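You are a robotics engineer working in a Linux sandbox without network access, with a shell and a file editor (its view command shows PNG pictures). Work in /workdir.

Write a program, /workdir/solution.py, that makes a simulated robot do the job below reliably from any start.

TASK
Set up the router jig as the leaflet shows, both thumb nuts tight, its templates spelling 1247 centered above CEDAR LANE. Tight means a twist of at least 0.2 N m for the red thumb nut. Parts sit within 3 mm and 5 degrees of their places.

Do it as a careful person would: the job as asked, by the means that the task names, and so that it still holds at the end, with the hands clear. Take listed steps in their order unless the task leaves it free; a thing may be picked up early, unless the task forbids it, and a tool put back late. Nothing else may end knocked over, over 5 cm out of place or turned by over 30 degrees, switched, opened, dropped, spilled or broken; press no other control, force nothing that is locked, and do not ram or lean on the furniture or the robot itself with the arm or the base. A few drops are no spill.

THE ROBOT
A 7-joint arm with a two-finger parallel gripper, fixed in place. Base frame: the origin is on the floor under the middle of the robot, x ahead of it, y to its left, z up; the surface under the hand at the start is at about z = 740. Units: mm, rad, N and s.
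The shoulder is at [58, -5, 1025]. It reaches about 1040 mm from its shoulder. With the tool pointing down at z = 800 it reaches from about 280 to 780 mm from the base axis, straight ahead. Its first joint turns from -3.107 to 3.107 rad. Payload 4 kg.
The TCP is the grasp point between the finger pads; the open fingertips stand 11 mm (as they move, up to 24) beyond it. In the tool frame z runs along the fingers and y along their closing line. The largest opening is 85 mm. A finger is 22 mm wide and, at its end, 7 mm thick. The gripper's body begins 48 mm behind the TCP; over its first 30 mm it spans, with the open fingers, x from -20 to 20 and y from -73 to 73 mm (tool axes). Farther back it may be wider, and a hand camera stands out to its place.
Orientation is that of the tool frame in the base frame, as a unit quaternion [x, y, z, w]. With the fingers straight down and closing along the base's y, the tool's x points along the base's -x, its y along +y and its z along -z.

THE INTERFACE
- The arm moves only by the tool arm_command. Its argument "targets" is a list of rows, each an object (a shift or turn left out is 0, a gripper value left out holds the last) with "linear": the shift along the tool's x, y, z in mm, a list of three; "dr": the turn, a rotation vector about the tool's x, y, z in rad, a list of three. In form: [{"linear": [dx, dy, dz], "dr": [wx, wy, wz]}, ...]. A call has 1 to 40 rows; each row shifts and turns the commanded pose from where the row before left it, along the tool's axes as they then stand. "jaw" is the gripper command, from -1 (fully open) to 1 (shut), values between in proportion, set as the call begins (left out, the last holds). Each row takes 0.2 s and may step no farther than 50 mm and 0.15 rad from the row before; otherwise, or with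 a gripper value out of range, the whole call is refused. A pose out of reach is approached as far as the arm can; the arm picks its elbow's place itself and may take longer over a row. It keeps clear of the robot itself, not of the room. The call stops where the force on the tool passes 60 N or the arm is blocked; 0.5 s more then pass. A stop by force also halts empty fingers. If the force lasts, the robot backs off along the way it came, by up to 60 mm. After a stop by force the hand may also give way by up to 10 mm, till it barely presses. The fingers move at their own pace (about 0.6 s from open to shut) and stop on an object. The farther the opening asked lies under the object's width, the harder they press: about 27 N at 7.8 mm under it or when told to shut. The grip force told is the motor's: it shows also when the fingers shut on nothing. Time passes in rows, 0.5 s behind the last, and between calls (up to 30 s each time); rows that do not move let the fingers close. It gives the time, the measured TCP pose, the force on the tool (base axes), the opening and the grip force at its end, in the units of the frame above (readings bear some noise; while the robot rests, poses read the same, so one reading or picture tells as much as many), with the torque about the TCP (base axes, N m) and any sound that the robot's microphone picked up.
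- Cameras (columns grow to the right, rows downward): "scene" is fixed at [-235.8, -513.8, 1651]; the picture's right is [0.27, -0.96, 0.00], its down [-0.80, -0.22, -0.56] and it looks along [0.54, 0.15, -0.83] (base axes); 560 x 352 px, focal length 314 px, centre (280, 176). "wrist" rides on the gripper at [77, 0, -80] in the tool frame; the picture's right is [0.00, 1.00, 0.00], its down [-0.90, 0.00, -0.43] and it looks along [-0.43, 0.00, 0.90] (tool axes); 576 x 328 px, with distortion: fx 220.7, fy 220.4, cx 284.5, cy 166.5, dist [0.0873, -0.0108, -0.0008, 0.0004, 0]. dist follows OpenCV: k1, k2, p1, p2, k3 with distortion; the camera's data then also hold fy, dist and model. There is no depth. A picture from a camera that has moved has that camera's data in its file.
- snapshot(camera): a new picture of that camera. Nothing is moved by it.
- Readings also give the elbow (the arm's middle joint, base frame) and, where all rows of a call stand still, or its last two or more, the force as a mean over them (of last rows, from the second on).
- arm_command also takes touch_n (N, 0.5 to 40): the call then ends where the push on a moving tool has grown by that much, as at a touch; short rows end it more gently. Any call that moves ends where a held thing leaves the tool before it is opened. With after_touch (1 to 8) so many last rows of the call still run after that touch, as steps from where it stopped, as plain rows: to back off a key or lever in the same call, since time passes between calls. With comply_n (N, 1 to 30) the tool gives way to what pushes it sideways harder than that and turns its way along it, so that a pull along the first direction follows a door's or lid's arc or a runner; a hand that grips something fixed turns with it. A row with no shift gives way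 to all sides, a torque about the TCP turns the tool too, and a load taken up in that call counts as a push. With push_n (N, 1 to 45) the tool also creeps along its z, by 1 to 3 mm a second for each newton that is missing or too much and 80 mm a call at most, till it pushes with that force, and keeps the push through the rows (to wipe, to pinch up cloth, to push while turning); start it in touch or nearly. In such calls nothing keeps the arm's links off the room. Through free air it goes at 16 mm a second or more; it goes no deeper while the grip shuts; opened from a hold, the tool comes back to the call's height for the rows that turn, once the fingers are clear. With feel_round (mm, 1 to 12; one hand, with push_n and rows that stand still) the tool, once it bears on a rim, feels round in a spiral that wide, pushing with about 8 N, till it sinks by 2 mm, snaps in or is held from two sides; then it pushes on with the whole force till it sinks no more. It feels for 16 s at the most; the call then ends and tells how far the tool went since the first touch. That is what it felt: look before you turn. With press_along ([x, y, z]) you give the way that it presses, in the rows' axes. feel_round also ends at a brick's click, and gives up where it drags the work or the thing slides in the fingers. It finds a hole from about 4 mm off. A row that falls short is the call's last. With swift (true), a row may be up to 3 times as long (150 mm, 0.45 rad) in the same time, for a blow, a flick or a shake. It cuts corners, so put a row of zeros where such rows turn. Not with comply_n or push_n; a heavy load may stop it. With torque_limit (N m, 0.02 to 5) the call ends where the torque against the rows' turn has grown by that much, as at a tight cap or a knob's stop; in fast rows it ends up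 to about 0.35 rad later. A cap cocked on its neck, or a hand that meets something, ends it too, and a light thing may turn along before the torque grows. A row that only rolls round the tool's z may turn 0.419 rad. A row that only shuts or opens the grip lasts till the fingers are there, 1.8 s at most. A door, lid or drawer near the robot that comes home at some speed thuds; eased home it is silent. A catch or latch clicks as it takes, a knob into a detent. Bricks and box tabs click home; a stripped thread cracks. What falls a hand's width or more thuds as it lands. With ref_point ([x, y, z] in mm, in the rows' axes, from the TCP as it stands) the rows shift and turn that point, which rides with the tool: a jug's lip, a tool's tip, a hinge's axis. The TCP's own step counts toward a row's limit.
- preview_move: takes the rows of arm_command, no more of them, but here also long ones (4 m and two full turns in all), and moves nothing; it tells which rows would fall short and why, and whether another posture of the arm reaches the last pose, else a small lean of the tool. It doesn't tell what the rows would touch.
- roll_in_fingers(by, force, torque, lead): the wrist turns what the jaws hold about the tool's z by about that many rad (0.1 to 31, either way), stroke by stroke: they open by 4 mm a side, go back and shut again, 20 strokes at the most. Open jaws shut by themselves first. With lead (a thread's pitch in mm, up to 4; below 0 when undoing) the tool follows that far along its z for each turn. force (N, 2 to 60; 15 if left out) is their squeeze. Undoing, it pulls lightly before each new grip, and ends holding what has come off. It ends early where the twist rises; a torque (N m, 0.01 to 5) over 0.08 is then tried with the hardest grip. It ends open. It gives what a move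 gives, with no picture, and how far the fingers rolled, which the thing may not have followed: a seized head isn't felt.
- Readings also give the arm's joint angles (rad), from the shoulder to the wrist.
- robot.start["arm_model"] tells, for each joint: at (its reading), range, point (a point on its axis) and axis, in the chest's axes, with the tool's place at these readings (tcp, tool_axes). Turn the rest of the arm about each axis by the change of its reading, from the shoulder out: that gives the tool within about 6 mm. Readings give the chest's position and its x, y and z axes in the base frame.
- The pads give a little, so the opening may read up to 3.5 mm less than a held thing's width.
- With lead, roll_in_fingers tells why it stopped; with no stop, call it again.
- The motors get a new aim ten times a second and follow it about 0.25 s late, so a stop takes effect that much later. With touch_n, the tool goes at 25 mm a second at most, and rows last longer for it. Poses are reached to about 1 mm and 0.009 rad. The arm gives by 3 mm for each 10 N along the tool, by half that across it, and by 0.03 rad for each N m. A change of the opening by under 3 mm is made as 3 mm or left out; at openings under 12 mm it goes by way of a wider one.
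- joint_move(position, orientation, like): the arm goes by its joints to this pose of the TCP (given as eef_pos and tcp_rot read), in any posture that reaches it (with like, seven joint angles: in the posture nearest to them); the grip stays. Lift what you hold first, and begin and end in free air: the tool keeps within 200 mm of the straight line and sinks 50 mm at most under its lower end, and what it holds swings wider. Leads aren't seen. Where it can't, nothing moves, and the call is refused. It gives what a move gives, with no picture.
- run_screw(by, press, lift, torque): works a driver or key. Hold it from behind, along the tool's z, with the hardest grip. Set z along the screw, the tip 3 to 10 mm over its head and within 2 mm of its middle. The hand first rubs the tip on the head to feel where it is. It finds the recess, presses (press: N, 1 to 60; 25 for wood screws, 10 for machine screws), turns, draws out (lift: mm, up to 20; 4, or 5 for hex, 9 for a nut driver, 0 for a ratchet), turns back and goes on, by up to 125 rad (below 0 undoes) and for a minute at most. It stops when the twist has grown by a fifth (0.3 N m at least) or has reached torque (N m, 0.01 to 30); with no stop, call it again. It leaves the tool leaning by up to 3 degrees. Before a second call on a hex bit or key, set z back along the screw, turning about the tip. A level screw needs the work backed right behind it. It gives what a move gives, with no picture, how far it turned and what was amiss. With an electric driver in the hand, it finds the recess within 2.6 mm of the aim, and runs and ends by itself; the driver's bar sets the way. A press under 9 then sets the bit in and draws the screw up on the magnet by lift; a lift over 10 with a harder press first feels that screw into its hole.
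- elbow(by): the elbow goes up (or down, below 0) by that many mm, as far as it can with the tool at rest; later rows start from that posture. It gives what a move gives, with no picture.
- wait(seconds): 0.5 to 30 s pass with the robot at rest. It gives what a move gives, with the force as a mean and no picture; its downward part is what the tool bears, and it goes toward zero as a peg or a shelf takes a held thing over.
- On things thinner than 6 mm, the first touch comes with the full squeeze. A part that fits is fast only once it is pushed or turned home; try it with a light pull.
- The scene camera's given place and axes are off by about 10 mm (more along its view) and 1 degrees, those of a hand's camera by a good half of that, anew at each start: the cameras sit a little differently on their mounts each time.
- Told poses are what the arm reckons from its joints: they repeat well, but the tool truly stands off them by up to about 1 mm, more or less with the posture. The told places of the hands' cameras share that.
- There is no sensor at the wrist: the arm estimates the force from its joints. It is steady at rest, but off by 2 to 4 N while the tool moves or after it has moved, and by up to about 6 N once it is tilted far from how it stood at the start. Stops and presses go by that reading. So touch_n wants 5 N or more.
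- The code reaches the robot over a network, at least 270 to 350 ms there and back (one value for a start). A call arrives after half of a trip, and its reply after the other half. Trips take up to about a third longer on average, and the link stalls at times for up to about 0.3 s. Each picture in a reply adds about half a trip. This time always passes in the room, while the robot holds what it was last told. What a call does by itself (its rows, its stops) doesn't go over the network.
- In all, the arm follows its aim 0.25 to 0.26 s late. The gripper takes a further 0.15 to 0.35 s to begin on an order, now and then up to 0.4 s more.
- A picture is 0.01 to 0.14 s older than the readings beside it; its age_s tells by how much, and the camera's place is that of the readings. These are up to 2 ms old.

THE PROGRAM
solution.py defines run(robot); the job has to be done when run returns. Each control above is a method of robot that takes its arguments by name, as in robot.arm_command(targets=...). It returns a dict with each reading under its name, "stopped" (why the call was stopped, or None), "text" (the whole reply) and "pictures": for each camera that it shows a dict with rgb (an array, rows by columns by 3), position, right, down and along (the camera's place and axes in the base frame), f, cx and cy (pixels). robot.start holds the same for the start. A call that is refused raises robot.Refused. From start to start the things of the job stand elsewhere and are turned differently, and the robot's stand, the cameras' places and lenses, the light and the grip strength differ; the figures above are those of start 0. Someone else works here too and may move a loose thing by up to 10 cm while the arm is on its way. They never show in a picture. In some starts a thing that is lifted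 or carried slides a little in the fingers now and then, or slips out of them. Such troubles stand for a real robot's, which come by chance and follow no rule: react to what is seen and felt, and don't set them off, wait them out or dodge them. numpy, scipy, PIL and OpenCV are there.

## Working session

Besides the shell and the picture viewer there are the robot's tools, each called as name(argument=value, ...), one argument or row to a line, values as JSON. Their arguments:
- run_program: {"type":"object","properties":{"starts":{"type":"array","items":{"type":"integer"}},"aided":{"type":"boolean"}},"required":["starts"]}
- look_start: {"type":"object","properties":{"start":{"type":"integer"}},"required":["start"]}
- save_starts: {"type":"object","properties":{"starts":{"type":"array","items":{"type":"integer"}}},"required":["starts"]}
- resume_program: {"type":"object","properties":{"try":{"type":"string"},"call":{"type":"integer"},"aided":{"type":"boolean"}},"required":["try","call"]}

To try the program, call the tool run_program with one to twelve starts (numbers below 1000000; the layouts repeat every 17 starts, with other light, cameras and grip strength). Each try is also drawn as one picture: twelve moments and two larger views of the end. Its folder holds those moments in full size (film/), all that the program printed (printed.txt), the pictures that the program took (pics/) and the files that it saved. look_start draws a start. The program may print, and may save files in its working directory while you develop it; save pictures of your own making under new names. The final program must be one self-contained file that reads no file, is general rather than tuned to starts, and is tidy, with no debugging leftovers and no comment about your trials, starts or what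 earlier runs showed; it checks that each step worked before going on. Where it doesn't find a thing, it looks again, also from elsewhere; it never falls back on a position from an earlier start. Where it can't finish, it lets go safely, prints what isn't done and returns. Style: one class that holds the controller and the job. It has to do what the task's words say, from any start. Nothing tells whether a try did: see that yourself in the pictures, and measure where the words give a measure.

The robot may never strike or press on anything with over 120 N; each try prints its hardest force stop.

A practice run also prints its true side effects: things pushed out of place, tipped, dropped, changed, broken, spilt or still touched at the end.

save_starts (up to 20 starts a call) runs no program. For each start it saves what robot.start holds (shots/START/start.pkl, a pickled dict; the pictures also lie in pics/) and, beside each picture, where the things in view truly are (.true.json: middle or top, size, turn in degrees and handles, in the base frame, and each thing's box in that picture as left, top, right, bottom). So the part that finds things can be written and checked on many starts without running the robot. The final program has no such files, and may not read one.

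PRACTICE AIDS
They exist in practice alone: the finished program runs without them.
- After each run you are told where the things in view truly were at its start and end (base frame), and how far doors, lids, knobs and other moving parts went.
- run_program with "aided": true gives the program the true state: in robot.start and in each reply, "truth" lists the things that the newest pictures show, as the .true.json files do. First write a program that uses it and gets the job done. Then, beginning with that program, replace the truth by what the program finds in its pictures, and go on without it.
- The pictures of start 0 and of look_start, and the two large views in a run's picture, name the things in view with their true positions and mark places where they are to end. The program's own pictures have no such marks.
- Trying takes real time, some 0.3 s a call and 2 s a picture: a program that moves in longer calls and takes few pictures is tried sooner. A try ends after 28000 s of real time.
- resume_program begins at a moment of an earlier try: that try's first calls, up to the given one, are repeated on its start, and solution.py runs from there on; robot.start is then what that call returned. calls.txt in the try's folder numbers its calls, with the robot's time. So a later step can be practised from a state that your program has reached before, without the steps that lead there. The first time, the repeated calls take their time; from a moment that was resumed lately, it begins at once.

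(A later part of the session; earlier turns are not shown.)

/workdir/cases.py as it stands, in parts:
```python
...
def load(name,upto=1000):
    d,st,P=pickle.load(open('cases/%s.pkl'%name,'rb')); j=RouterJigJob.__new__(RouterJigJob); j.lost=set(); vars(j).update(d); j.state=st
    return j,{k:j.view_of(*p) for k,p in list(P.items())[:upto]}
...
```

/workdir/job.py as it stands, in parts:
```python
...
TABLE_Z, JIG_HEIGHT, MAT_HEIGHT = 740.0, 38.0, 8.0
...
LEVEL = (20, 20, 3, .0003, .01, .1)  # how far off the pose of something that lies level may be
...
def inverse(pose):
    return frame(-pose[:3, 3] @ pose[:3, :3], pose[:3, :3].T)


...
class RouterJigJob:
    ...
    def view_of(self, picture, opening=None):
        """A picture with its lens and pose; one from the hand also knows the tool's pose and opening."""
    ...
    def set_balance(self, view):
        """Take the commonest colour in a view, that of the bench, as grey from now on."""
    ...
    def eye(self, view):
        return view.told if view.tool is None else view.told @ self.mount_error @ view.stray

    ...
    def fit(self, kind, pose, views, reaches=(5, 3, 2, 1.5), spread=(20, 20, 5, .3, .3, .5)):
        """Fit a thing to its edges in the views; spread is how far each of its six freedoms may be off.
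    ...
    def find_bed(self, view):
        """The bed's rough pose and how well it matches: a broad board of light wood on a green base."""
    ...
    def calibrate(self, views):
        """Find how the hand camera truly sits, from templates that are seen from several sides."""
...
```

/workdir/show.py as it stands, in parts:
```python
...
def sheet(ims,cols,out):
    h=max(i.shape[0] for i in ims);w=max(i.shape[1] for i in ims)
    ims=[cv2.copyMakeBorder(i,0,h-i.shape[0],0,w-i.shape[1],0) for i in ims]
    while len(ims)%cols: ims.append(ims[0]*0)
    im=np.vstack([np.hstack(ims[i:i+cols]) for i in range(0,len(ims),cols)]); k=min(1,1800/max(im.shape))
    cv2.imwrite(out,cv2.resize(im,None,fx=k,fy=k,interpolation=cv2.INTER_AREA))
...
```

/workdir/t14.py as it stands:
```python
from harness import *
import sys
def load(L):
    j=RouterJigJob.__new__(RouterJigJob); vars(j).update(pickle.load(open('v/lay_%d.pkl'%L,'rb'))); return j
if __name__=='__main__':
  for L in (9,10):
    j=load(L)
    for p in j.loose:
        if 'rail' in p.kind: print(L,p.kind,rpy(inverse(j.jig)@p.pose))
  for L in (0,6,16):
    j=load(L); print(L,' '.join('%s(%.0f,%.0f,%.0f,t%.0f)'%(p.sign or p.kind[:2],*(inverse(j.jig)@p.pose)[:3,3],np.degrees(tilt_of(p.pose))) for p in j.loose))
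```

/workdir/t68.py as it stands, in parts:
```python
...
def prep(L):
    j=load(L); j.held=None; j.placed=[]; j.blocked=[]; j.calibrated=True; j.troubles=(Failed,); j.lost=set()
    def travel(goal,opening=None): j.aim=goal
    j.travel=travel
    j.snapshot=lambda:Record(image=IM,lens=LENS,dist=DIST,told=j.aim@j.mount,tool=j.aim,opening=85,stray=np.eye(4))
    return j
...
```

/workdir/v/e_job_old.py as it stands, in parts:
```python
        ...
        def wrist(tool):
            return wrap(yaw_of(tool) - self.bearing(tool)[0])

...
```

```bash
cd /workdir; cat src/d_move.py; cat t69.py
```

```text
    # -------------------------------------------------------------------------------------- moving

    def call(self, control, **arguments):
        """Use one of the robot's controls; gives why it stopped, if it did."""
        self.state = getattr(self.robot, control)(**arguments)
        return self.state["stopped"]

    def tool(self):
        return frame(self.state["eef_pos"], Rotation.from_quat(self.state["tcp_rot"]).as_matrix())

    def bearing(self, pose):
        """The direction in which a pose lies from the arm's first joint, and its distance."""
        offset = (pose[:3, 3] - self.chest - self.arm["point"][0])[:2]
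        return np.arctan2(offset[1], offset[0]), norm(offset)

    def chain(self, angles):
        """The tool's pose at these joint angles, and how each joint moves it."""
        moved, axes, points = frame(self.chest), [], []
        for axis, point, angle in zip(np.array(self.arm["axis"]), self.arm["point"], angles - self.arm["at"]):
            axes.append(moved[:3, :3] @ axis)
            points.append(carry(moved, point))
            moved = moved @ frame(point, axis * angle) @ frame(np.negative(point))
        tool = moved @ frame(self.arm["tcp"], squared_up(self.arm["tool_axes"]))
        return tool, np.c_[np.cross(axes, tool[:3, 3] - points), axes]

    def posture(self, pose):
        """The joint angles that reach a pose with the elbow up, and how far they stay from their limits."""
        bearing = self.bearing(pose)[0]
        angles = np.array([bearing, 0.6, 0, 1.5, 0, 1.0, wrap(yaw_of(pose) - bearing)])
        free, scale = [0, 1, 3, 4, 5, 6], np.array([1, 1, 1, 300, 300, 300.0])
        for _ in range(30):
            tool, slopes = self.chain(angles)
            miss, slopes = np.r_[pose[:3, 3] - tool[:3, 3], turn_of(pose @ inverse(tool))] * scale, slopes[free] * scale
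            if norm(miss) < 0.5:
                angles[6] = wrap(angles[6])
                low, high = np.transpose(self.arm["range"])
                return angles, min(*(angles - low), *(high - angles), angles[3] - 0.16)
            step = np.linalg.solve(slopes @ slopes.T + 25 * np.eye(6), slopes @ miss)
            angles[free] += step * min(1, 0.5 / np.abs(step).max())
        return angles, -1.0

    def near_leaflet(self, pose):
        x, y, z = carry(inverse(self.jig) @ pose, hand_points(WIDE_OPEN)).T
        return np.any((np.abs(x) < 260) & (y > 120 + 0.65 * (z + JIG_HEIGHT)))

    def overhang(self, pose, opening=WIDE_OPEN):
        """How far the hand reaches out past the ends of the bench."""
        return max(0.0, np.abs(carry(inverse(self.jig) @ pose, hand_points(opening))[:, 0]).max() - SPAN)

    def within_reach(self, pose):
        return not self.near_leaflet(pose) and self.posture(pose)[1] > 0.06

    def follow(self, poses, **options):
        """Move the tool through the poses, a row each; gives why it stopped, if it did."""
        for first in range(0, len(poses), 40):
            rows = []
            for pose in poses[first:first + 40]:
                step = inverse(self.aim) @ pose
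                rows.append({"linear": step[:3, 3].tolist(), "dr": turn_of(step).tolist()})
                self.aim = frame(pose[:3, 3], squared_up(pose[:3, :3].T))
            stopped = self.call("arm_command", targets=rows, **options)
            if stopped or gap(self.aim, self.tool()) > 8:
                self.aim = self.tool()
                return stopped or "the arm fell short"
        return None

    def move(self, poses, **options):
        """Follow poses through free air."""
        stopped = self.follow(poses, **options)
        if stopped:
            raise Failed(f"a move was stopped: {stopped}")

    def set_opening(self, opening):
        self.follow([self.aim], jaw=1 - 2 * opening / WIDE_OPEN)

    def clearance(self, pose, opening):
        """How far the hand and what it holds are above the height at which they pass over everything."""
        points = hand_points(round(opening))
        if self.held:
            points = np.vstack([points, corners_of(Record(kind=self.held.kind, pose=self.held.grip))])
        return carry(pose, points)[:, 2].min() - self.jig[2, 3] - CRUISE

    def inward(self, pose):
        """The way from a pose to the near edge of the bed, where the arm reaches well and nothing stands."""
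        way = (carry(self.jig, (0, -100, 0)) - pose[:3, 3]) * (1, 1, 0)
        return way / max(norm(way), 100)

    def raised(self, pose, opening, clearance=0.0):
        """The pose lifted to that clearance, and drawn in as far as the arm needs to reach it."""
        lifted = nudged(pose, (0, 0, max(0.0, clearance - self.clearance(pose, opening))))
        drawn = (nudged(lifted, shift * self.inward(pose)) for shift in range(0, 150, 6))
        return next((pose for pose in drawn if self.posture(pose)[1] > 0.03), lifted)

    def travel(self, goal, opening=None):
        """Go up, across and down to the goal; empty fingers take the given opening once they are up."""
        jaw = {"jaw": 1 - 2 * opening / WIDE_OPEN} if opening and abs(opening - self.state["width"]) > 2 else {}
        narrowest = min(self.state["width"], opening or WIDE_OPEN)
        start, end = self.raised(self.aim, narrowest), self.raised(goal, narrowest)
        turns = self.posture(end)[0] - self.state["joint angles"]
        across = between(start, end, 35)
        straight = (gap(start, end) < 300 and np.abs(turns[[0, 2, 4, 6]]).max() < 0.45
                    and not any(self.near_leaflet(pose) for pose in across[:-1]))
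        first, last = (start, end) if straight else self.swing_ends(start, end, narrowest)
        up, down = route(self.aim, start, first), route(last, end, goal)
        if up and (jaw or not straight):
            self.move(up[:-1])
            up = []
        if straight:
            self.move(up + across + [end] * bool(down) + down[:-1], **jaw)
        else:
            self.go_by_joints(last)
            if down or jaw:
                self.move(down[:-1] or [goal], **jaw)

    def swing_ends(self, start, end, opening):
        """Where a move by joints has to begin and end to pass leaflet and furniture and not to sag onto anything."""
        for back in (0, 40, 80, 130, 200):
            ends = [self.raised(nudged(pose, back * self.inward(pose)), opening) for pose in (start, end)]
            first = self.posture(ends[0])[0] if back else self.state["joint angles"]
            way = [self.chain(angles)[0] for angles in np.linspace(first, self.posture(ends[1])[0], 12)]
            if not any(self.near_leaflet(pose) or self.overhang(pose) for pose in way[1:-1]):
                break
        heights = [self.clearance(pose, opening) for pose in way]
        sag = (np.linspace(heights[0], heights[-1], 12) - heights).max()
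        return [self.raised(pose, opening, sag) for pose in ends]

    def go_by_joints(self, goal):
        first, last = self.state["joint angles"], self.posture(goal)[0]
        try:
            stopped = self.call("joint_move", position=goal[:3, 3].tolist(), like=last.tolist(),
                                orientation=Rotation.from_matrix(goal[:3, :3]).as_quat().tolist())
        except self.robot.Refused:
            way = np.linspace(first, last, int(np.abs(last - first).sum() / 0.05) + 3)[1:-1]
            stopped = self.follow([self.chain(angles)[0] for angles in way] + [goal])
        self.aim = self.tool() if stopped else goal
        if stopped:
            raise Failed(f"a move was stopped: {stopped}")

    def settle(self, goal, arm, tolerance):
        """Bring the tool to the goal so that points at that arm from it are within tolerance, as seen from above.

        The robot ends each move a little off and ignores very short ones, so it goes aside and comes anew.
        """
        turn_errors, shift_errors = [], []
        for _ in range(20):
            turn, shift = turn_of(self.tool() @ inverse(goal)), self.tool()[:3, 3] - goal[:3, 3]
            if abs(turn[2]) * arm > tolerance or norm(turn) > 0.012:
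                turn_errors.append(turn_of(self.tool() @ inverse(self.aim)))
                turned = nudged(goal, turn=-np.sum(turn_errors, 0) / (len(turn_errors) + 2))
                aside = nudged(turned, turn=(0, 0, 0.025))
                self.move(between(self.aim, aside, 10) + [aside, turned])
            elif norm(shift[:2]) > tolerance or abs(shift[2]) > 1.5:
                shift_errors.append(self.tool()[:3, 3] - self.aim[:3, 3])
                shifted = frame(goal[:3, 3] - np.sum(shift_errors, 0) / (len(shift_errors) + 2), self.aim[:3, :3])
                self.move([nudged(shifted, aside) for aside in ((4, 0, 2), (4, 0, 2), (0, 4, 2), (0, 4, 2), (0, 0, 0))])
            else:
                return

    # ------------------------------------------------------------------------------------- looking

    def snapshot(self):
        reply = self.robot.snapshot(camera="wrist")
        return self.view_of(reply["pictures"]["wrist"], self.state["width"])

    def look(self, point, height, heading, lean=0.2, back=0.0):
        """A view from that height over a point, or from as near as the arm gets.

        The camera is on the hand's side toward heading and stands back along that line; lean lifts it.
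        """
        for shift, turn in product((0, 40, 80, 130, 200), (0, np.pi, np.pi / 2, -np.pi / 2)):
            turned = flat(yaw=heading + turn) @ FINGERS_DOWN @ frame(turn=(0, lean, 0))
            place = carry(flat(*point, heading + turn), (back, 0, height)) + shift * self.inward(frame(point))
            goal = frame(place - carry(turned, (self.mount @ self.mount_error)[:3, 3]), turned[:3, :3])
            goal = nudged(goal, (0, 0, max(0.0, -self.clearance(goal, WIDE_OPEN))))
            if self.within_reach(goal) and not self.overhang(goal):
                self.travel(goal, WIDE_OPEN)
                return self.snapshot()
        raise Failed("a place to look from is out of reach")

    def look_over(self, x, y, z, height, heading, **options):
        """The same, for a point and heading in the jig's frame."""
        return self.look(carry(self.jig, (x, y, z)), height, yaw_of(self.jig) + heading, **options)

    def note(self, views, *levels):
        """Bring the list of loose parts up to date with the views."""
        def plain(point):
            return any(self.in_sight(view, point + [(8, 8, 0), (8, -8, 0), (-8, 8, 0), (-8, -8, 0)]).all()
                       and norm((point - self.eye(view)[:3, 3])[:2]) < 0.8 * (self.eye(view)[2, 3] - point[2])
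                       for view in views)

        found = [part for part in self.find_parts(views, levels or (self.table + 20, self.table + 55))
                 if not any(self.alike(part, other) and part.sign == other.sign for other in self.placed)]
        parts = found + [old for old in self.loose if not any(self.alike(old, part) for part in found)
                         and (on_edge(old.pose) or not all(plain(hole) for hole in holes_of(old)))]
        self.loose = [part for k, part in enumerate(parts)
                      if self.count(parts[:k] + self.placed, [part.kind]) < STOCK.get(part.kind, np.inf)]
        if "clamp bar" in self.lost and self.missing("clamp bar"):
            self.loose += self.find_dark_bar(views)

    def missing(self, kind):
        return self.count(self.loose + self.placed, [kind]) < STOCK[kind]

    def look_twice(self, part, height, turn=0.0):
        """Views from over the two halves of a rail, or from over either side of a smaller part."""
        if part.kind in RAILS:
            half, turn = np.array([110, 45 * on_edge(part.pose), 0]), turn + np.pi / 2
            points = carry(flat(*part.pose[:3, 3], yaw_of(part.pose)), [-half, half])
        else:
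            points = carry(flat(*part.pose[:3, 3], self.bearing(part.pose)[0]), [(0, -45, 0), (0, 45, 0)])
        heading = yaw_of(self.aim) + wrap(2 * (yaw_of(part.pose) + turn - yaw_of(self.aim))) / 2
        return [self.look(point, height, heading, back=15)
                for point in sorted(points, key=lambda point: norm(point - self.aim[:3, 3]))]

    def look_around(self, part):
        """See where a part has got to."""
        self.lost.add(part.sign or part.kind)
        views = self.look_twice(part, FAR)
        self.note(views)
        if part.kind in RAILS and self.missing(part.kind):
            self.loose += self.find_fallen_rail(part, views)

    def find_jig(self):
        """Find the bed, first where the scene camera shows it and then all around."""
        scene = self.set_balance(self.view_of(self.robot.snapshot(camera="scene")["pictures"]["scene"]))
        around = [flat(yaw=turn) @ flat(450, 0, TABLE_Z + JIG_HEIGHT, -np.pi / 2) for turn in (0, -.8, -1.6, .8, 1.6)]
        for guess in [self.find_bed(scene)[1]] + around:
            for _ in range(2):
                self.jig = guess
                match, guess = self.find_bed(self.set_balance(self.look_over(0, 0, 0, FAR + 40, np.pi / 2)))
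                if match < 0.5:
                    break
                if gap(guess, self.jig) < 100:
                    self.jig = guess
                    return
        raise Failed("the jig is nowhere to be seen")

    def sight_bed(self, rise=0):
        """The bed's rough pose, from above it, and close views of its two ends."""
        overview = self.look_over(0, 0, rise, FAR + 40, np.pi / 2)
        rough = max((self.fit("bed", guess, [overview], (12, 8, 5, 3, 2), LEVEL)
                     for guess in (self.jig, self.find_bed(overview)[1])), key=lambda fitted: fitted.match).pose
        return rough, [self.look(carry(rough, (x, 0, rise)), NEAR, yaw_of(rough) + heading)
                       for x, heading in ((POST_X, np.pi), (-POST_X, np.pi), (-POST_X, 0), (POST_X, 0))]

    def check_jig(self):
        """See whether the bed has slid; if so, the parts on it have gone along."""
        fitted = self.fit("bed", *self.sight_bed(), spread=LEVEL)
        slide, ends = fitted.pose @ inverse(self.jig), carry(self.jig, [(-POST_X, 0, 0), (POST_X, 0, 0)])
        if fitted.sure and norm((carry(slide, ends) - ends)[:, :2]).max() > 0.7:
            self.jig = fitted.pose
            for part in self.placed:
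                part.pose = slide @ part.pose
        self.jig_in_doubt = False

    def survey(self, rise):
        """Find the jig, calibrate the hand camera over the templates, and list the loose parts.

        All views are taken rise higher than usual.
        """
        self.mount_error, self.calibrated, self.table = np.eye(4), False, TABLE_Z
        self.find_jig()
        views, wide = [], []
        for side in (-1, 1):
            out, x, z = np.pi * (side < 0), side * 365, rise - 20
            wide += [self.look_over(side * far, y, z, FAR, out) for far, y in ((190, -150), (340, -80), (470, -20))]
            views += [wide[-2], self.look_over(x, -65, z, 230, np.pi / 2 - side * 0.6, lean=0.6, back=-40),
                      self.look_over(x, -65, z, NEAR, np.pi / 2, lean=-0.1, back=50),
                      self.look_over(side * 335, -65, z, 190, out + np.pi)]
        marks = self.calibrate(views)
        self.jig, ends = self.sight_bed(rise)
        self.refine_mount(marks + [Record(kind="bed", pose=self.jig, views=ends)], (5, 3, 2), (2, 1.5), (1.5,))
        fitted = self.fit("bed", self.jig, ends, spread=LEVEL)
        if fitted.score < 0.6:
            raise Failed("the bed is not where it seemed to be")
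        self.jig = fitted.pose
        self.note(wide + views[1:4] + views[5:], self.table + 21)

from t68 import *
import json,glob
from PIL import Image
def pic(f):
    d=json.load(open(f[:-3]+'json')); d['rgb']=np.array(Image.open(f).convert('RGB')); return d
def job455():
    j=prep(455%17); D='runs/050_start455/pics/'
    j.balance=np.ones(3,np.float32); j.set_balance(j.view_of(pic(D+'001_scene.png'))); j.set_balance(j.view_of(pic(D+'004_wrist.png'),85))
    V={int(f[-13:-10]):j.view_of(pic(f),85) for f in sorted(glob.glob(D+'*wrist.png'))}
    return j,V
if __name__=='__main__':
    j,V=job455(); j.mount_error=np.eye(4); j.calibrated=False
    j.calibrate([V[n] for n in (7,9,11,15,19,22,24,27,29,32,36,39)]); print(j.mount_error[:3,3],j.table); pickle.dump((j.mount_error,j.table),open('v/m455.pkl','wb'))
    q=Record(kind='clamp bar',sign=None,pose=flat(869,-106,750,np.radians(22))); print(rpy(inverse(j.jig)@q.pose))
    for n,v in V.items():
        if n>205 and j.in_sight(v,holes_of(q)).all():
            f=[p for lv in (j.table+20,j.table+55) for p in j.find_strips(('clamp bar',),[v],[j.plan_view(v,lv)])]
            print(n,whole(j,v,q),j.project(v,holes_of(q)).round().tolist(),(inverse(j.jig)@j.eye(v))[:3,3].round(),[ps(p.pose) for p in f])
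```

```bash
cd /workdir; cat t68.py | head -30; python -c "
import cv2,glob,numpy as np,show
ims=[]
for s in [455,458,459,461,462,463,464,465,466,467,468]:
    im=cv2.imread(sorted(glob.glob(f'runs/051_start{s}/pics/*wrist.png'))[-2]); cv2.putText(im,str(s),(5,22),0,0.7,(0,255,255),2); ims.append(im)
show.sheet(ims,3,'v/a.png')
"; sed -n '1,5p' runs/051_start458/calls.txt | cut -c1-250; grep -n -i "touch\|stopped" runs/051_start458/calls.txt | head -5 | cut -c1-250
```

```text
from t14 import *
import collections
LENS=(220.7,220.4,284.5,166.5); DIST=[0.0873,-0.0108,-0.0008,0.0004,0]; IM=np.zeros((328,576,3),np.float32)
def prep(L):
    j=load(L); j.held=None; j.placed=[]; j.blocked=[]; j.calibrated=True; j.troubles=(Failed,); j.lost=set()
    def travel(goal,opening=None): j.aim=goal
    j.travel=travel
    j.snapshot=lambda:Record(image=IM,lens=LENS,dist=DIST,told=j.aim@j.mount,tool=j.aim,opening=85,stray=np.eye(4))
    return j
def whole(j,v,p):
    h=holes_of(p); e=j.eye(v)[:3,3]; pts=np.vstack([h+d for d in ((7,7,0),(-7,7,0),(7,-7,0),(-7,-7,0))])
    return j.in_sight(v,pts).all() and norm(h-e).max()<1.7*(e[2]-h[0,2])
def moves(j,rng,n):
    for p in j.loose:
        if p.kind in RAILS or p.sign in('M','5'): continue
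        for _ in range(n*(3 if p.kind=='clamp bar' else 1)):
            a=rng.uniform(0,7); d=rng.uniform(60,100); q=Record(kind=p.kind,sign=p.sign,pose=flat(p.pose[0,3]+d*np.cos(a),p.pose[1,3]+d*np.sin(a),p.pose[2,3],yaw_of(p.pose)))
            c=carry(inverse(j.jig),corners_of(q)); x,y=np.abs(c[:,0]),c[:,1]
            if x.min()>240 and x.max()<600 and y.min()>-280: yield p,q
if __name__=='__main__':
  T=collections.Counter(); bad=[]
  for L in range(17):
    j=prep(L); rng=np.random.default_rng(L); S=[]
    for x,y,z,h,hd in [(x, y + shift, -20, height, heading) for shift, height, heading in ((0, FAR, np.pi / 2), (-40, 200, 0)) for y in (-150,30,-280) for x in np.linspace(-480, 480, 9)]:
        with suppress(Failed): S.append(j.look_over(x,y,z,h,hd))
    for p,q in moves(j,rng,2):
        k=p.kind[:2].replace('di','le'); T[k,'n']+=1
        try: a=any(whole(j,v,q) for v in j.look_twice(p,FAR))
        except Failed: a=False
        b=a or any(whole(j,v,q) for v in S)
1 0.2 s snapshot
2 9.3 s joint_move
3 9.7 s snapshot
4 16.1 s joint_move
5 16.4 s snapshot
```

View /workdir/v/a.png

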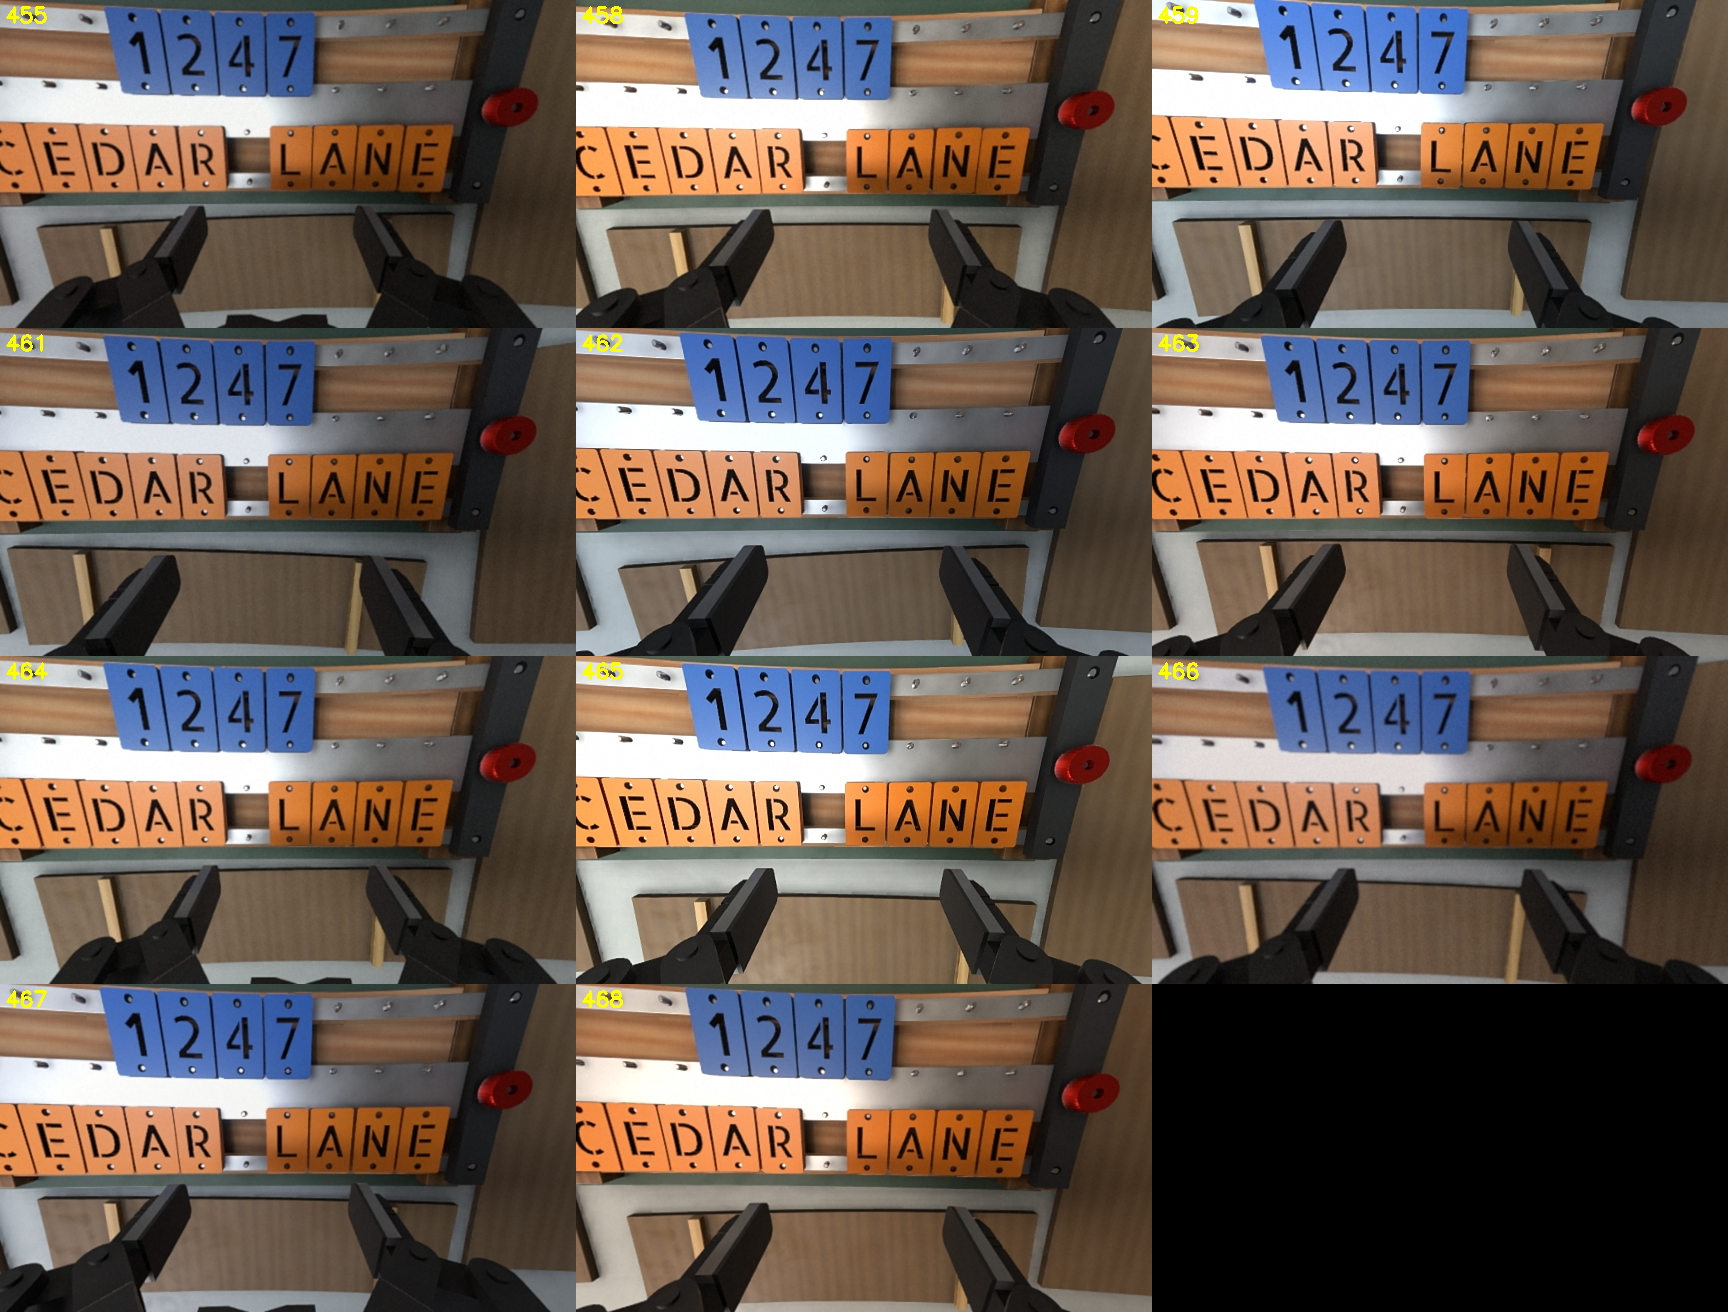

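```bash
cd /workdir; cat > t70.py <<'E'
from t68 import *
import json,glob,sys,show
from PIL import Image
def pic(f):
    d=json.load(open(f[:-3]+'json')); d['rgb']=np.array(Image.open(f).convert('RGB')); return d
def replay(run,start):
    """job calibrated from a final-file run's own survey pictures"""
    j=prep(start%17); D='runs/%s_start%d/pics/'%(run,start); F=sorted(glob.glob(D+'*wrist.png'))
    num=lambda f:int(f.split('/')[-1].split('_')[0]); F.sort(key=num)
    w=pic(F[0]); j.balance=np.ones(3,np.float32)
    j.set_balance(j.view_of(pic(D+'001_scene.png'))); j.set_balance(j.view_of(pic(F[1]),85))
    V={num(f):j.view_of(pic(f),85) for f in F}
    import os; c='v/m%s_%d.pkl'%(run,start)
    if os.path.exists(c): j.mount_error,j.table,j.jig=pickle.load(open(c,'rb'))
    else:
        N=sorted(V); j.mount_error=np.eye(4); j.calibrated=False; j.table=TABLE_Z
        marks=j.calibrate([V[n] for n in N[2:14]])
        best=None
        for k in (14,15):
            g=j.find_bed(V[N[k]])[1]; r=j.fit('bed',g,[V[N[k]]],(12,8,5,3,2),LEVEL); f=j.fit('bed',r.pose,[V[n] for n in N[k+1:k+5]],spread=LEVEL)
            if best is None or f.score>best.score: best=f
        j.jig=best.pose
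        pickle.dump((j.mount_error,j.table,j.jig),open(c,'wb'))
    return j,V
def lab(V,ns,cols=3):
    ims=[]
    for n in ns:
        im=np.ascontiguousarray((255*(V[n].image[:,:,::-1]/255)**0.7).astype(np.uint8)); cv2.putText(im,str(n),(5,22),0,0.7,(0,255,255),2); ims.append(im)
    show.sheet(ims,cols,'v/a.png')
if __name__=='__main__':
    j,V=replay(sys.argv[1],int(sys.argv[2])); print(rpy(j.jig),j.table)
    for n,v in V.items():
        if int(sys.argv[3])<=n<=int(sys.argv[4]): print(n,(inverse(j.jig)@j.eye(v))[:3,3].round().astype(int).tolist(),end='; ')
E
python t70.py 051 460 170 260; echo; python t70.py 051 458 150 400
```

```text
(482.90 78.61 778.57 yaw -89.95 pitch 0.03 roll -0.00) 741.0292208142007
171 [-434, 121, 324]; 174 [-471, 27, 324]; 176 [-243, -41, 181]; 178 [-168, 9, 180]; 183 [342, 86, 158]; 185 [419, 40, 159]; 189 [441, 63, 120]; 197 [-208, 75, 150]; 203 [-208, 75, 129]; 208 [-242, -10, 182]; 210 [-167, 40, 182]; 212 [-481, -150, 240]; 215 [-360, -149, 240]; 217 [-240, -149, 240]; 219 [-120, -149, 240]; 221 [0, -149, 240]; 223 [119, -150, 240]; 226 [240, -149, 240]; 228 [360, -149, 240]; 230 [481, -150, 240]; 232 [480, 31, 239]; 234 [360, 31, 240]; 237 [240, 30, 240]; 239 [120, 30, 240]; 241 [0, 31, 239]; 243 [-120, 31, 239]; 245 [-240, 31, 239]; 247 [-360, 31, 240]; 250 [-481, 30, 239]; 254 [-481, -280, 240]; 256 [-360, -279, 240]; 258 [-240, -279, 240]; 260 [-120, -279, 240]; 
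(538.46 -357.17 779.13 yaw -135.03 pitch 0.00 roll -0.00) 741.3090362076534
156 [109, -45, 173]; 158 [-111, -45, 172]; 161 [-318, 104, 162]; 163 [-393, 54, 161]; 167 [-352, 69, 147]; 176 [-198, 15, 180]; 181 [-199, 20, 174]; 183 [-199, 20, 174]; 190 [-1, 1, 300]; 192 [204, 0, 162]; 194 [-206, -1, 162]; 196 [-206, -1, 162]; 201 [206, 0, 161]; 203 [-165, 35, 180]; 205 [-246, -6, 179]; 207 [-480, -150, 240]; 210 [-361, -149, 239]; 212 [-240, -149, 240]; 214 [-120, -149, 240]; 216 [0, -150, 239]; 218 [120, -149, 239]; 220 [240, -150, 239]; 222 [360, -150, 239]; 225 [480, -150, 240]; 227 [480, 30, 239]; 229 [398, 89, 162]; 233 [298, 136, 162]; 238 [338, 112, 146]; 250 [284, 90, 161]; 252 [371, 60, 161]; 255 [355, 77, 175]; 257 [270, 106, 175]; 259 [286, 90, 244]; 261 [371, 61, 245]; 264 [248, 7, 181]; 266 [160, 24, 181]; 268 [274, 142, 162]; 270 [359, 115, 162]; 274 [235, 98, 115]; 282 [248, 6, 181]; 284 [160, 24, 181]; 286 [273, 142, 162]; 288 [359, 114, 162]; 292 [237, 115, 116]; 300 [249, 7, 181]; 302 [161, 24, 180]; 304 [273, 142, 162]; 306 [360, 114, 161]; 310 [208, 106, 99]; 318 [249, 7, 181]; 320 [160, 24, 181]; 322 [275, 142, 162]; 324 [360, 114, 161]; 328 [316, 84, 136]; 336 [249, -24, 181]; 338 [161, 25, 180]; 340 [273, 142, 162]; 342 [358, 115, 162]; 346 [225, 103, 116]; 354 [248, 6, 181]; 356 [160, 24, 181]; 358 [274, 142, 162]; 360 [358, 114, 162]; 364 [444, 77, 98]; 372 [248, -24, 180]; 374 [161, 24, 180]; 376 [272, 141, 162]; 378 [373, 97, 163]; 381 [361, 103, 129]; 389 [249, -24, 180]; 391 [161, 24, 180]; 393 [273, 141, 161]; 395 [359, 114, 161]; 399 [336, 93, 135]; 
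```

```bash
cd /workdir; python -c "
from t70 import *
j,V=replay('051',458); lab(V,[227,229,233,238,250,252,259,268,270,274,328,381])
cv2.imwrite('v/b.png',cv2.imread('v/a.png'))
j,V=replay('051',460); lab(V,[163,167,169,171,174,250,247,212,215] if 167 in V and 163 in V and 169 in V else [n for n in V if 150<n<175][-6:]+[250,247,212])
"
```

```text
(no output)
```

View /workdir/v/b.png

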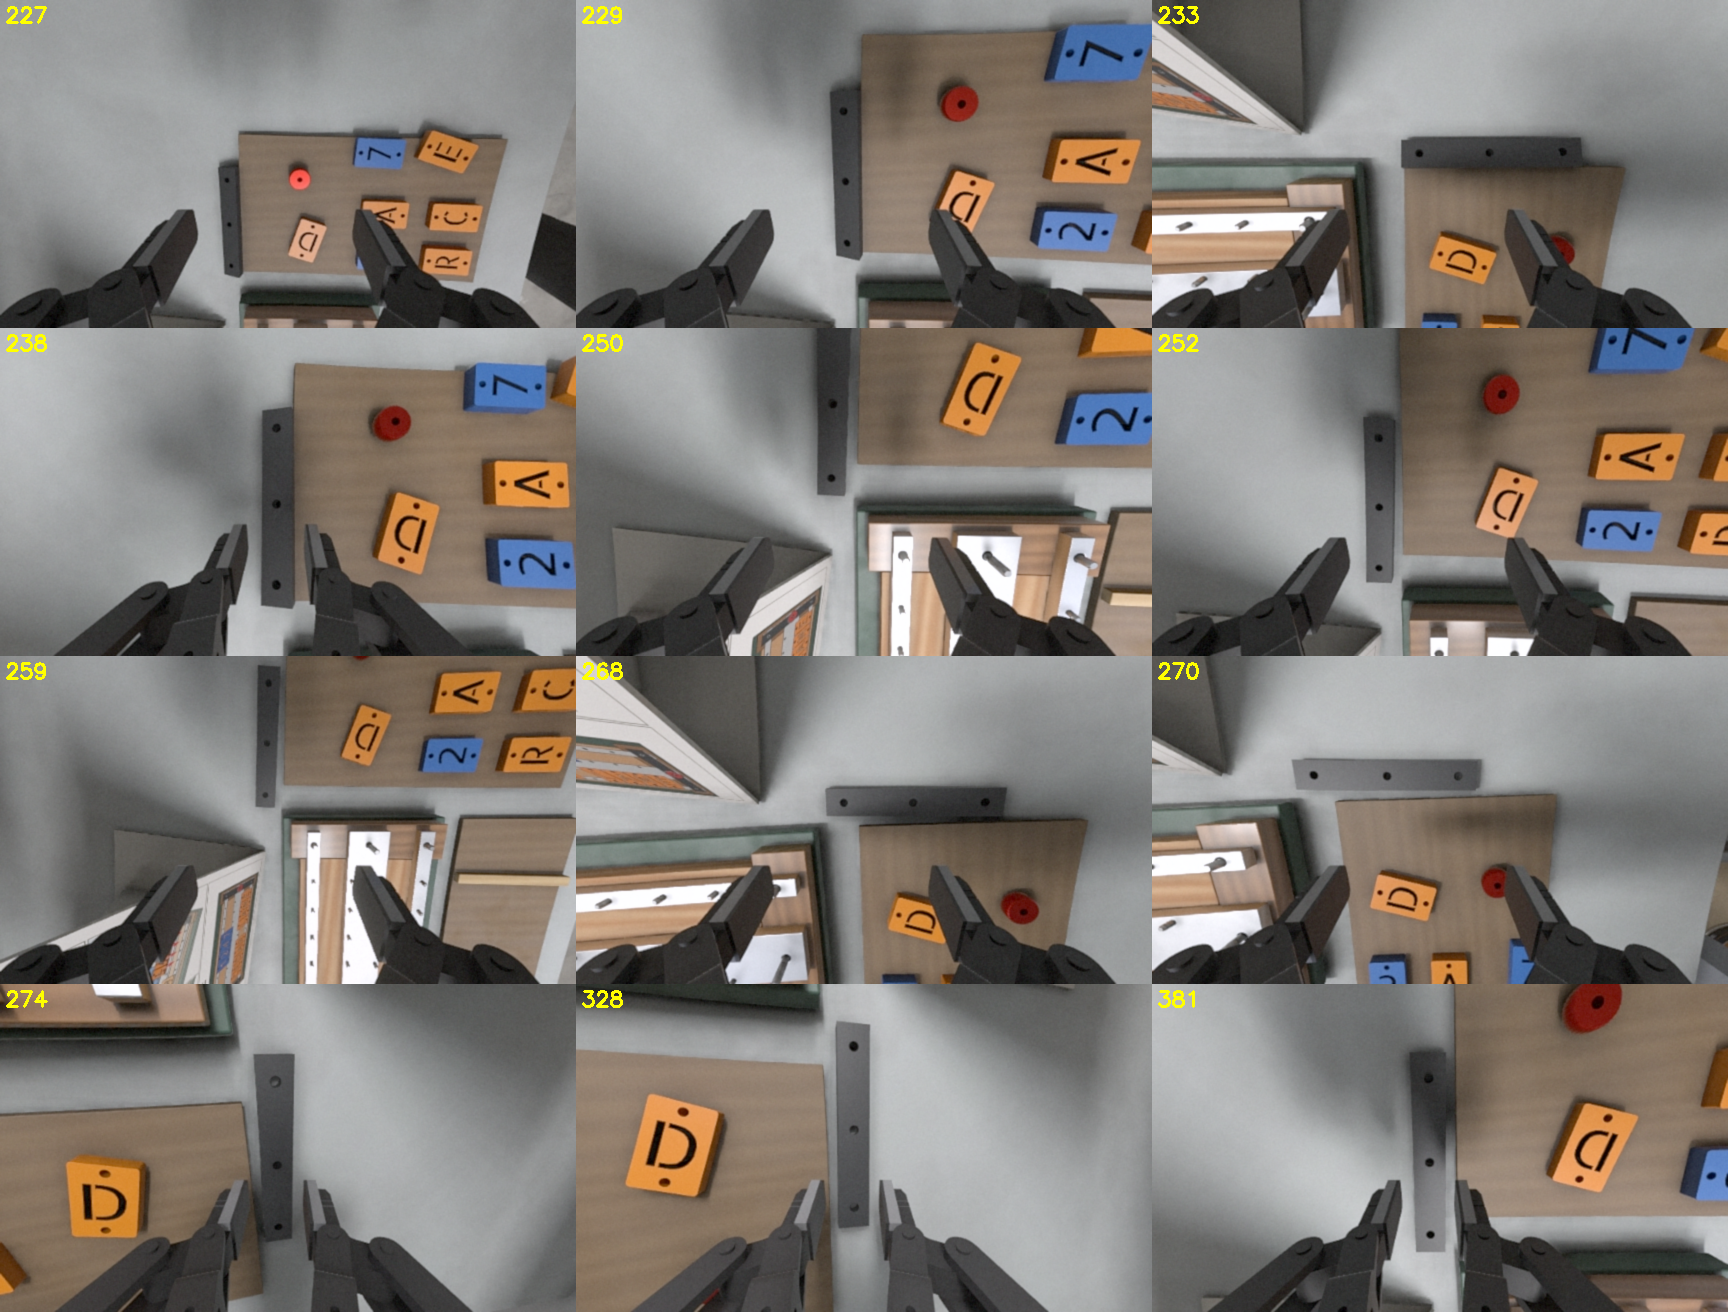

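View /workdir/v/a.png

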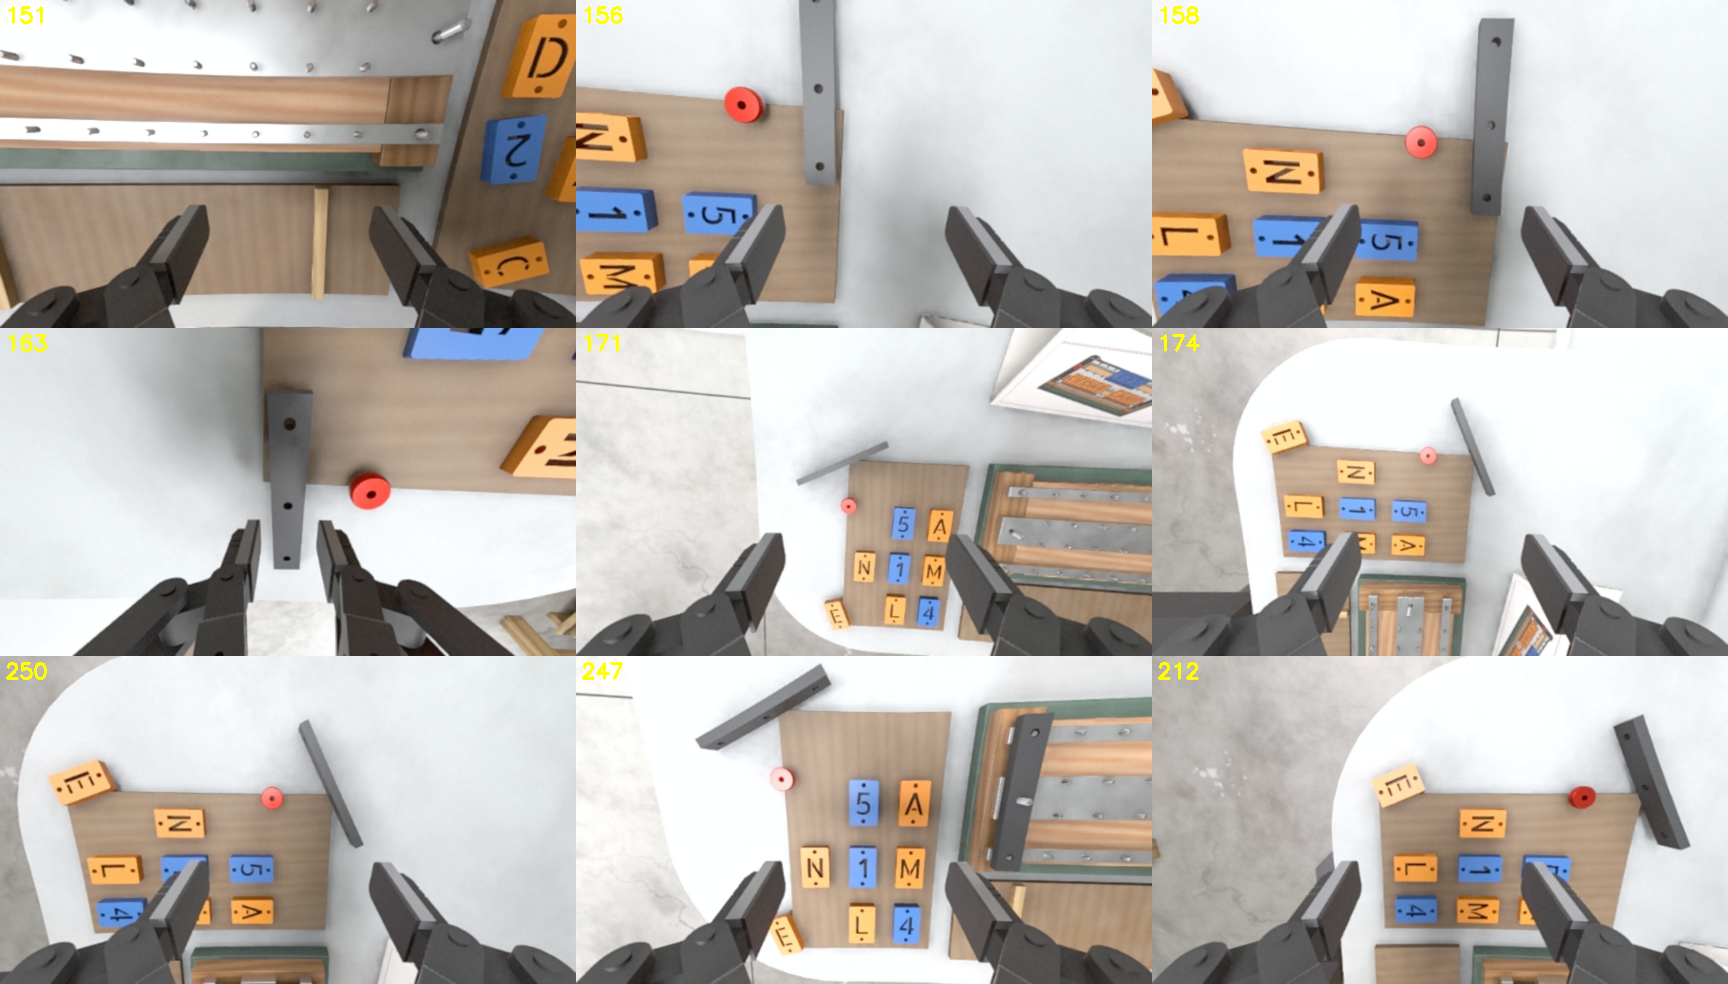

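```bash
cd /workdir
for d in runs/0{34,35,50,51}_start*; do s=${d##*start}; n=$(grep -c "clamp bar takes" $d/printed.txt); m=$(grep -c "met something\|did not close" $d/printed.txt); [ $((n+m)) -gt 0 ] && echo "$d L$((s%17)) bar:$n met:$m"; done; python t70.py 051 461 150 330
```

```text
runs/050_start455 L13 bar:2 met:0
runs/051_start458 L16 bar:8 met:7
runs/051_start460 L1 bar:1 met:0
runs/051_start461 L2 bar:5 met:3
(396.29 -427.93 778.40 yaw -135.07 pitch 0.01 roll -0.00) 740.4913751281182
150 [-110, 76, 170]; 153 [-96, -239, 146]; 158 [-301, -219, 146]; 162 [-123, -245, 117]; 171 [76, -67, 121]; 185 [110, -44, 171]; 187 [-110, -45, 171]; 190 [-329, 83, 144]; 192 [-410, 45, 144]; 195 [-431, 70, 105]; 204 [-198, 75, 133]; 211 [-249, 4, 181]; 213 [-161, 27, 181]; 216 [-72, -236, 161]; 218 [17, -242, 161]; 220 [-71, -236, 192]; 222 [2, -258, 191]; 225 [37, -237, 95]; 233 [165, 5, 180]; 235 [246, -36, 181]; 237 [14, -242, 144]; 239 [-75, -237, 144]; 244 [28, -249, 96]; 251 [165, 5, 181]; 253 [246, -35, 181]; 255 [12, -243, 144]; 258 [-79, -238, 144]; 261 [-45, -245, 124]; 265 [164, 5, 181]; 267 [246, -36, 181]; 269 [13, -242, 144]; 271 [-77, -237, 144]; 276 [-48, -231, 123]; 284 [165, 34, 181]; 286 [245, -5, 181]; 289 [-18, -239, 144]; 292 [-108, -235, 144]; 294 [-18, -239, 165]; 296 [-108, -235, 165]; 298 [-18, -240, 235]; 300 [-108, -235, 235]; 302 [164, 35, 181]; 304 [245, -5, 181]; 306 [-480, -150, 240]; 308 [-360, -150, 240]; 311 [-240, -150, 240]; 313 [-120, -150, 240]; 315 [0, -150, 239]; 317 [120, -149, 239]; 319 [240, -150, 239]; 321 [361, -150, 239]; 323 [480, -150, 239]; 326 [461, 70, 144]; 328 [389, 126, 144]; 
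```

```bash
cd /workdir; python -c "
from t70 import *
j,V=replay('051',461); lab(V,[216,218,225,237,244,261,276,289,298,323,326,328])
"
```

```text
(no output)
```

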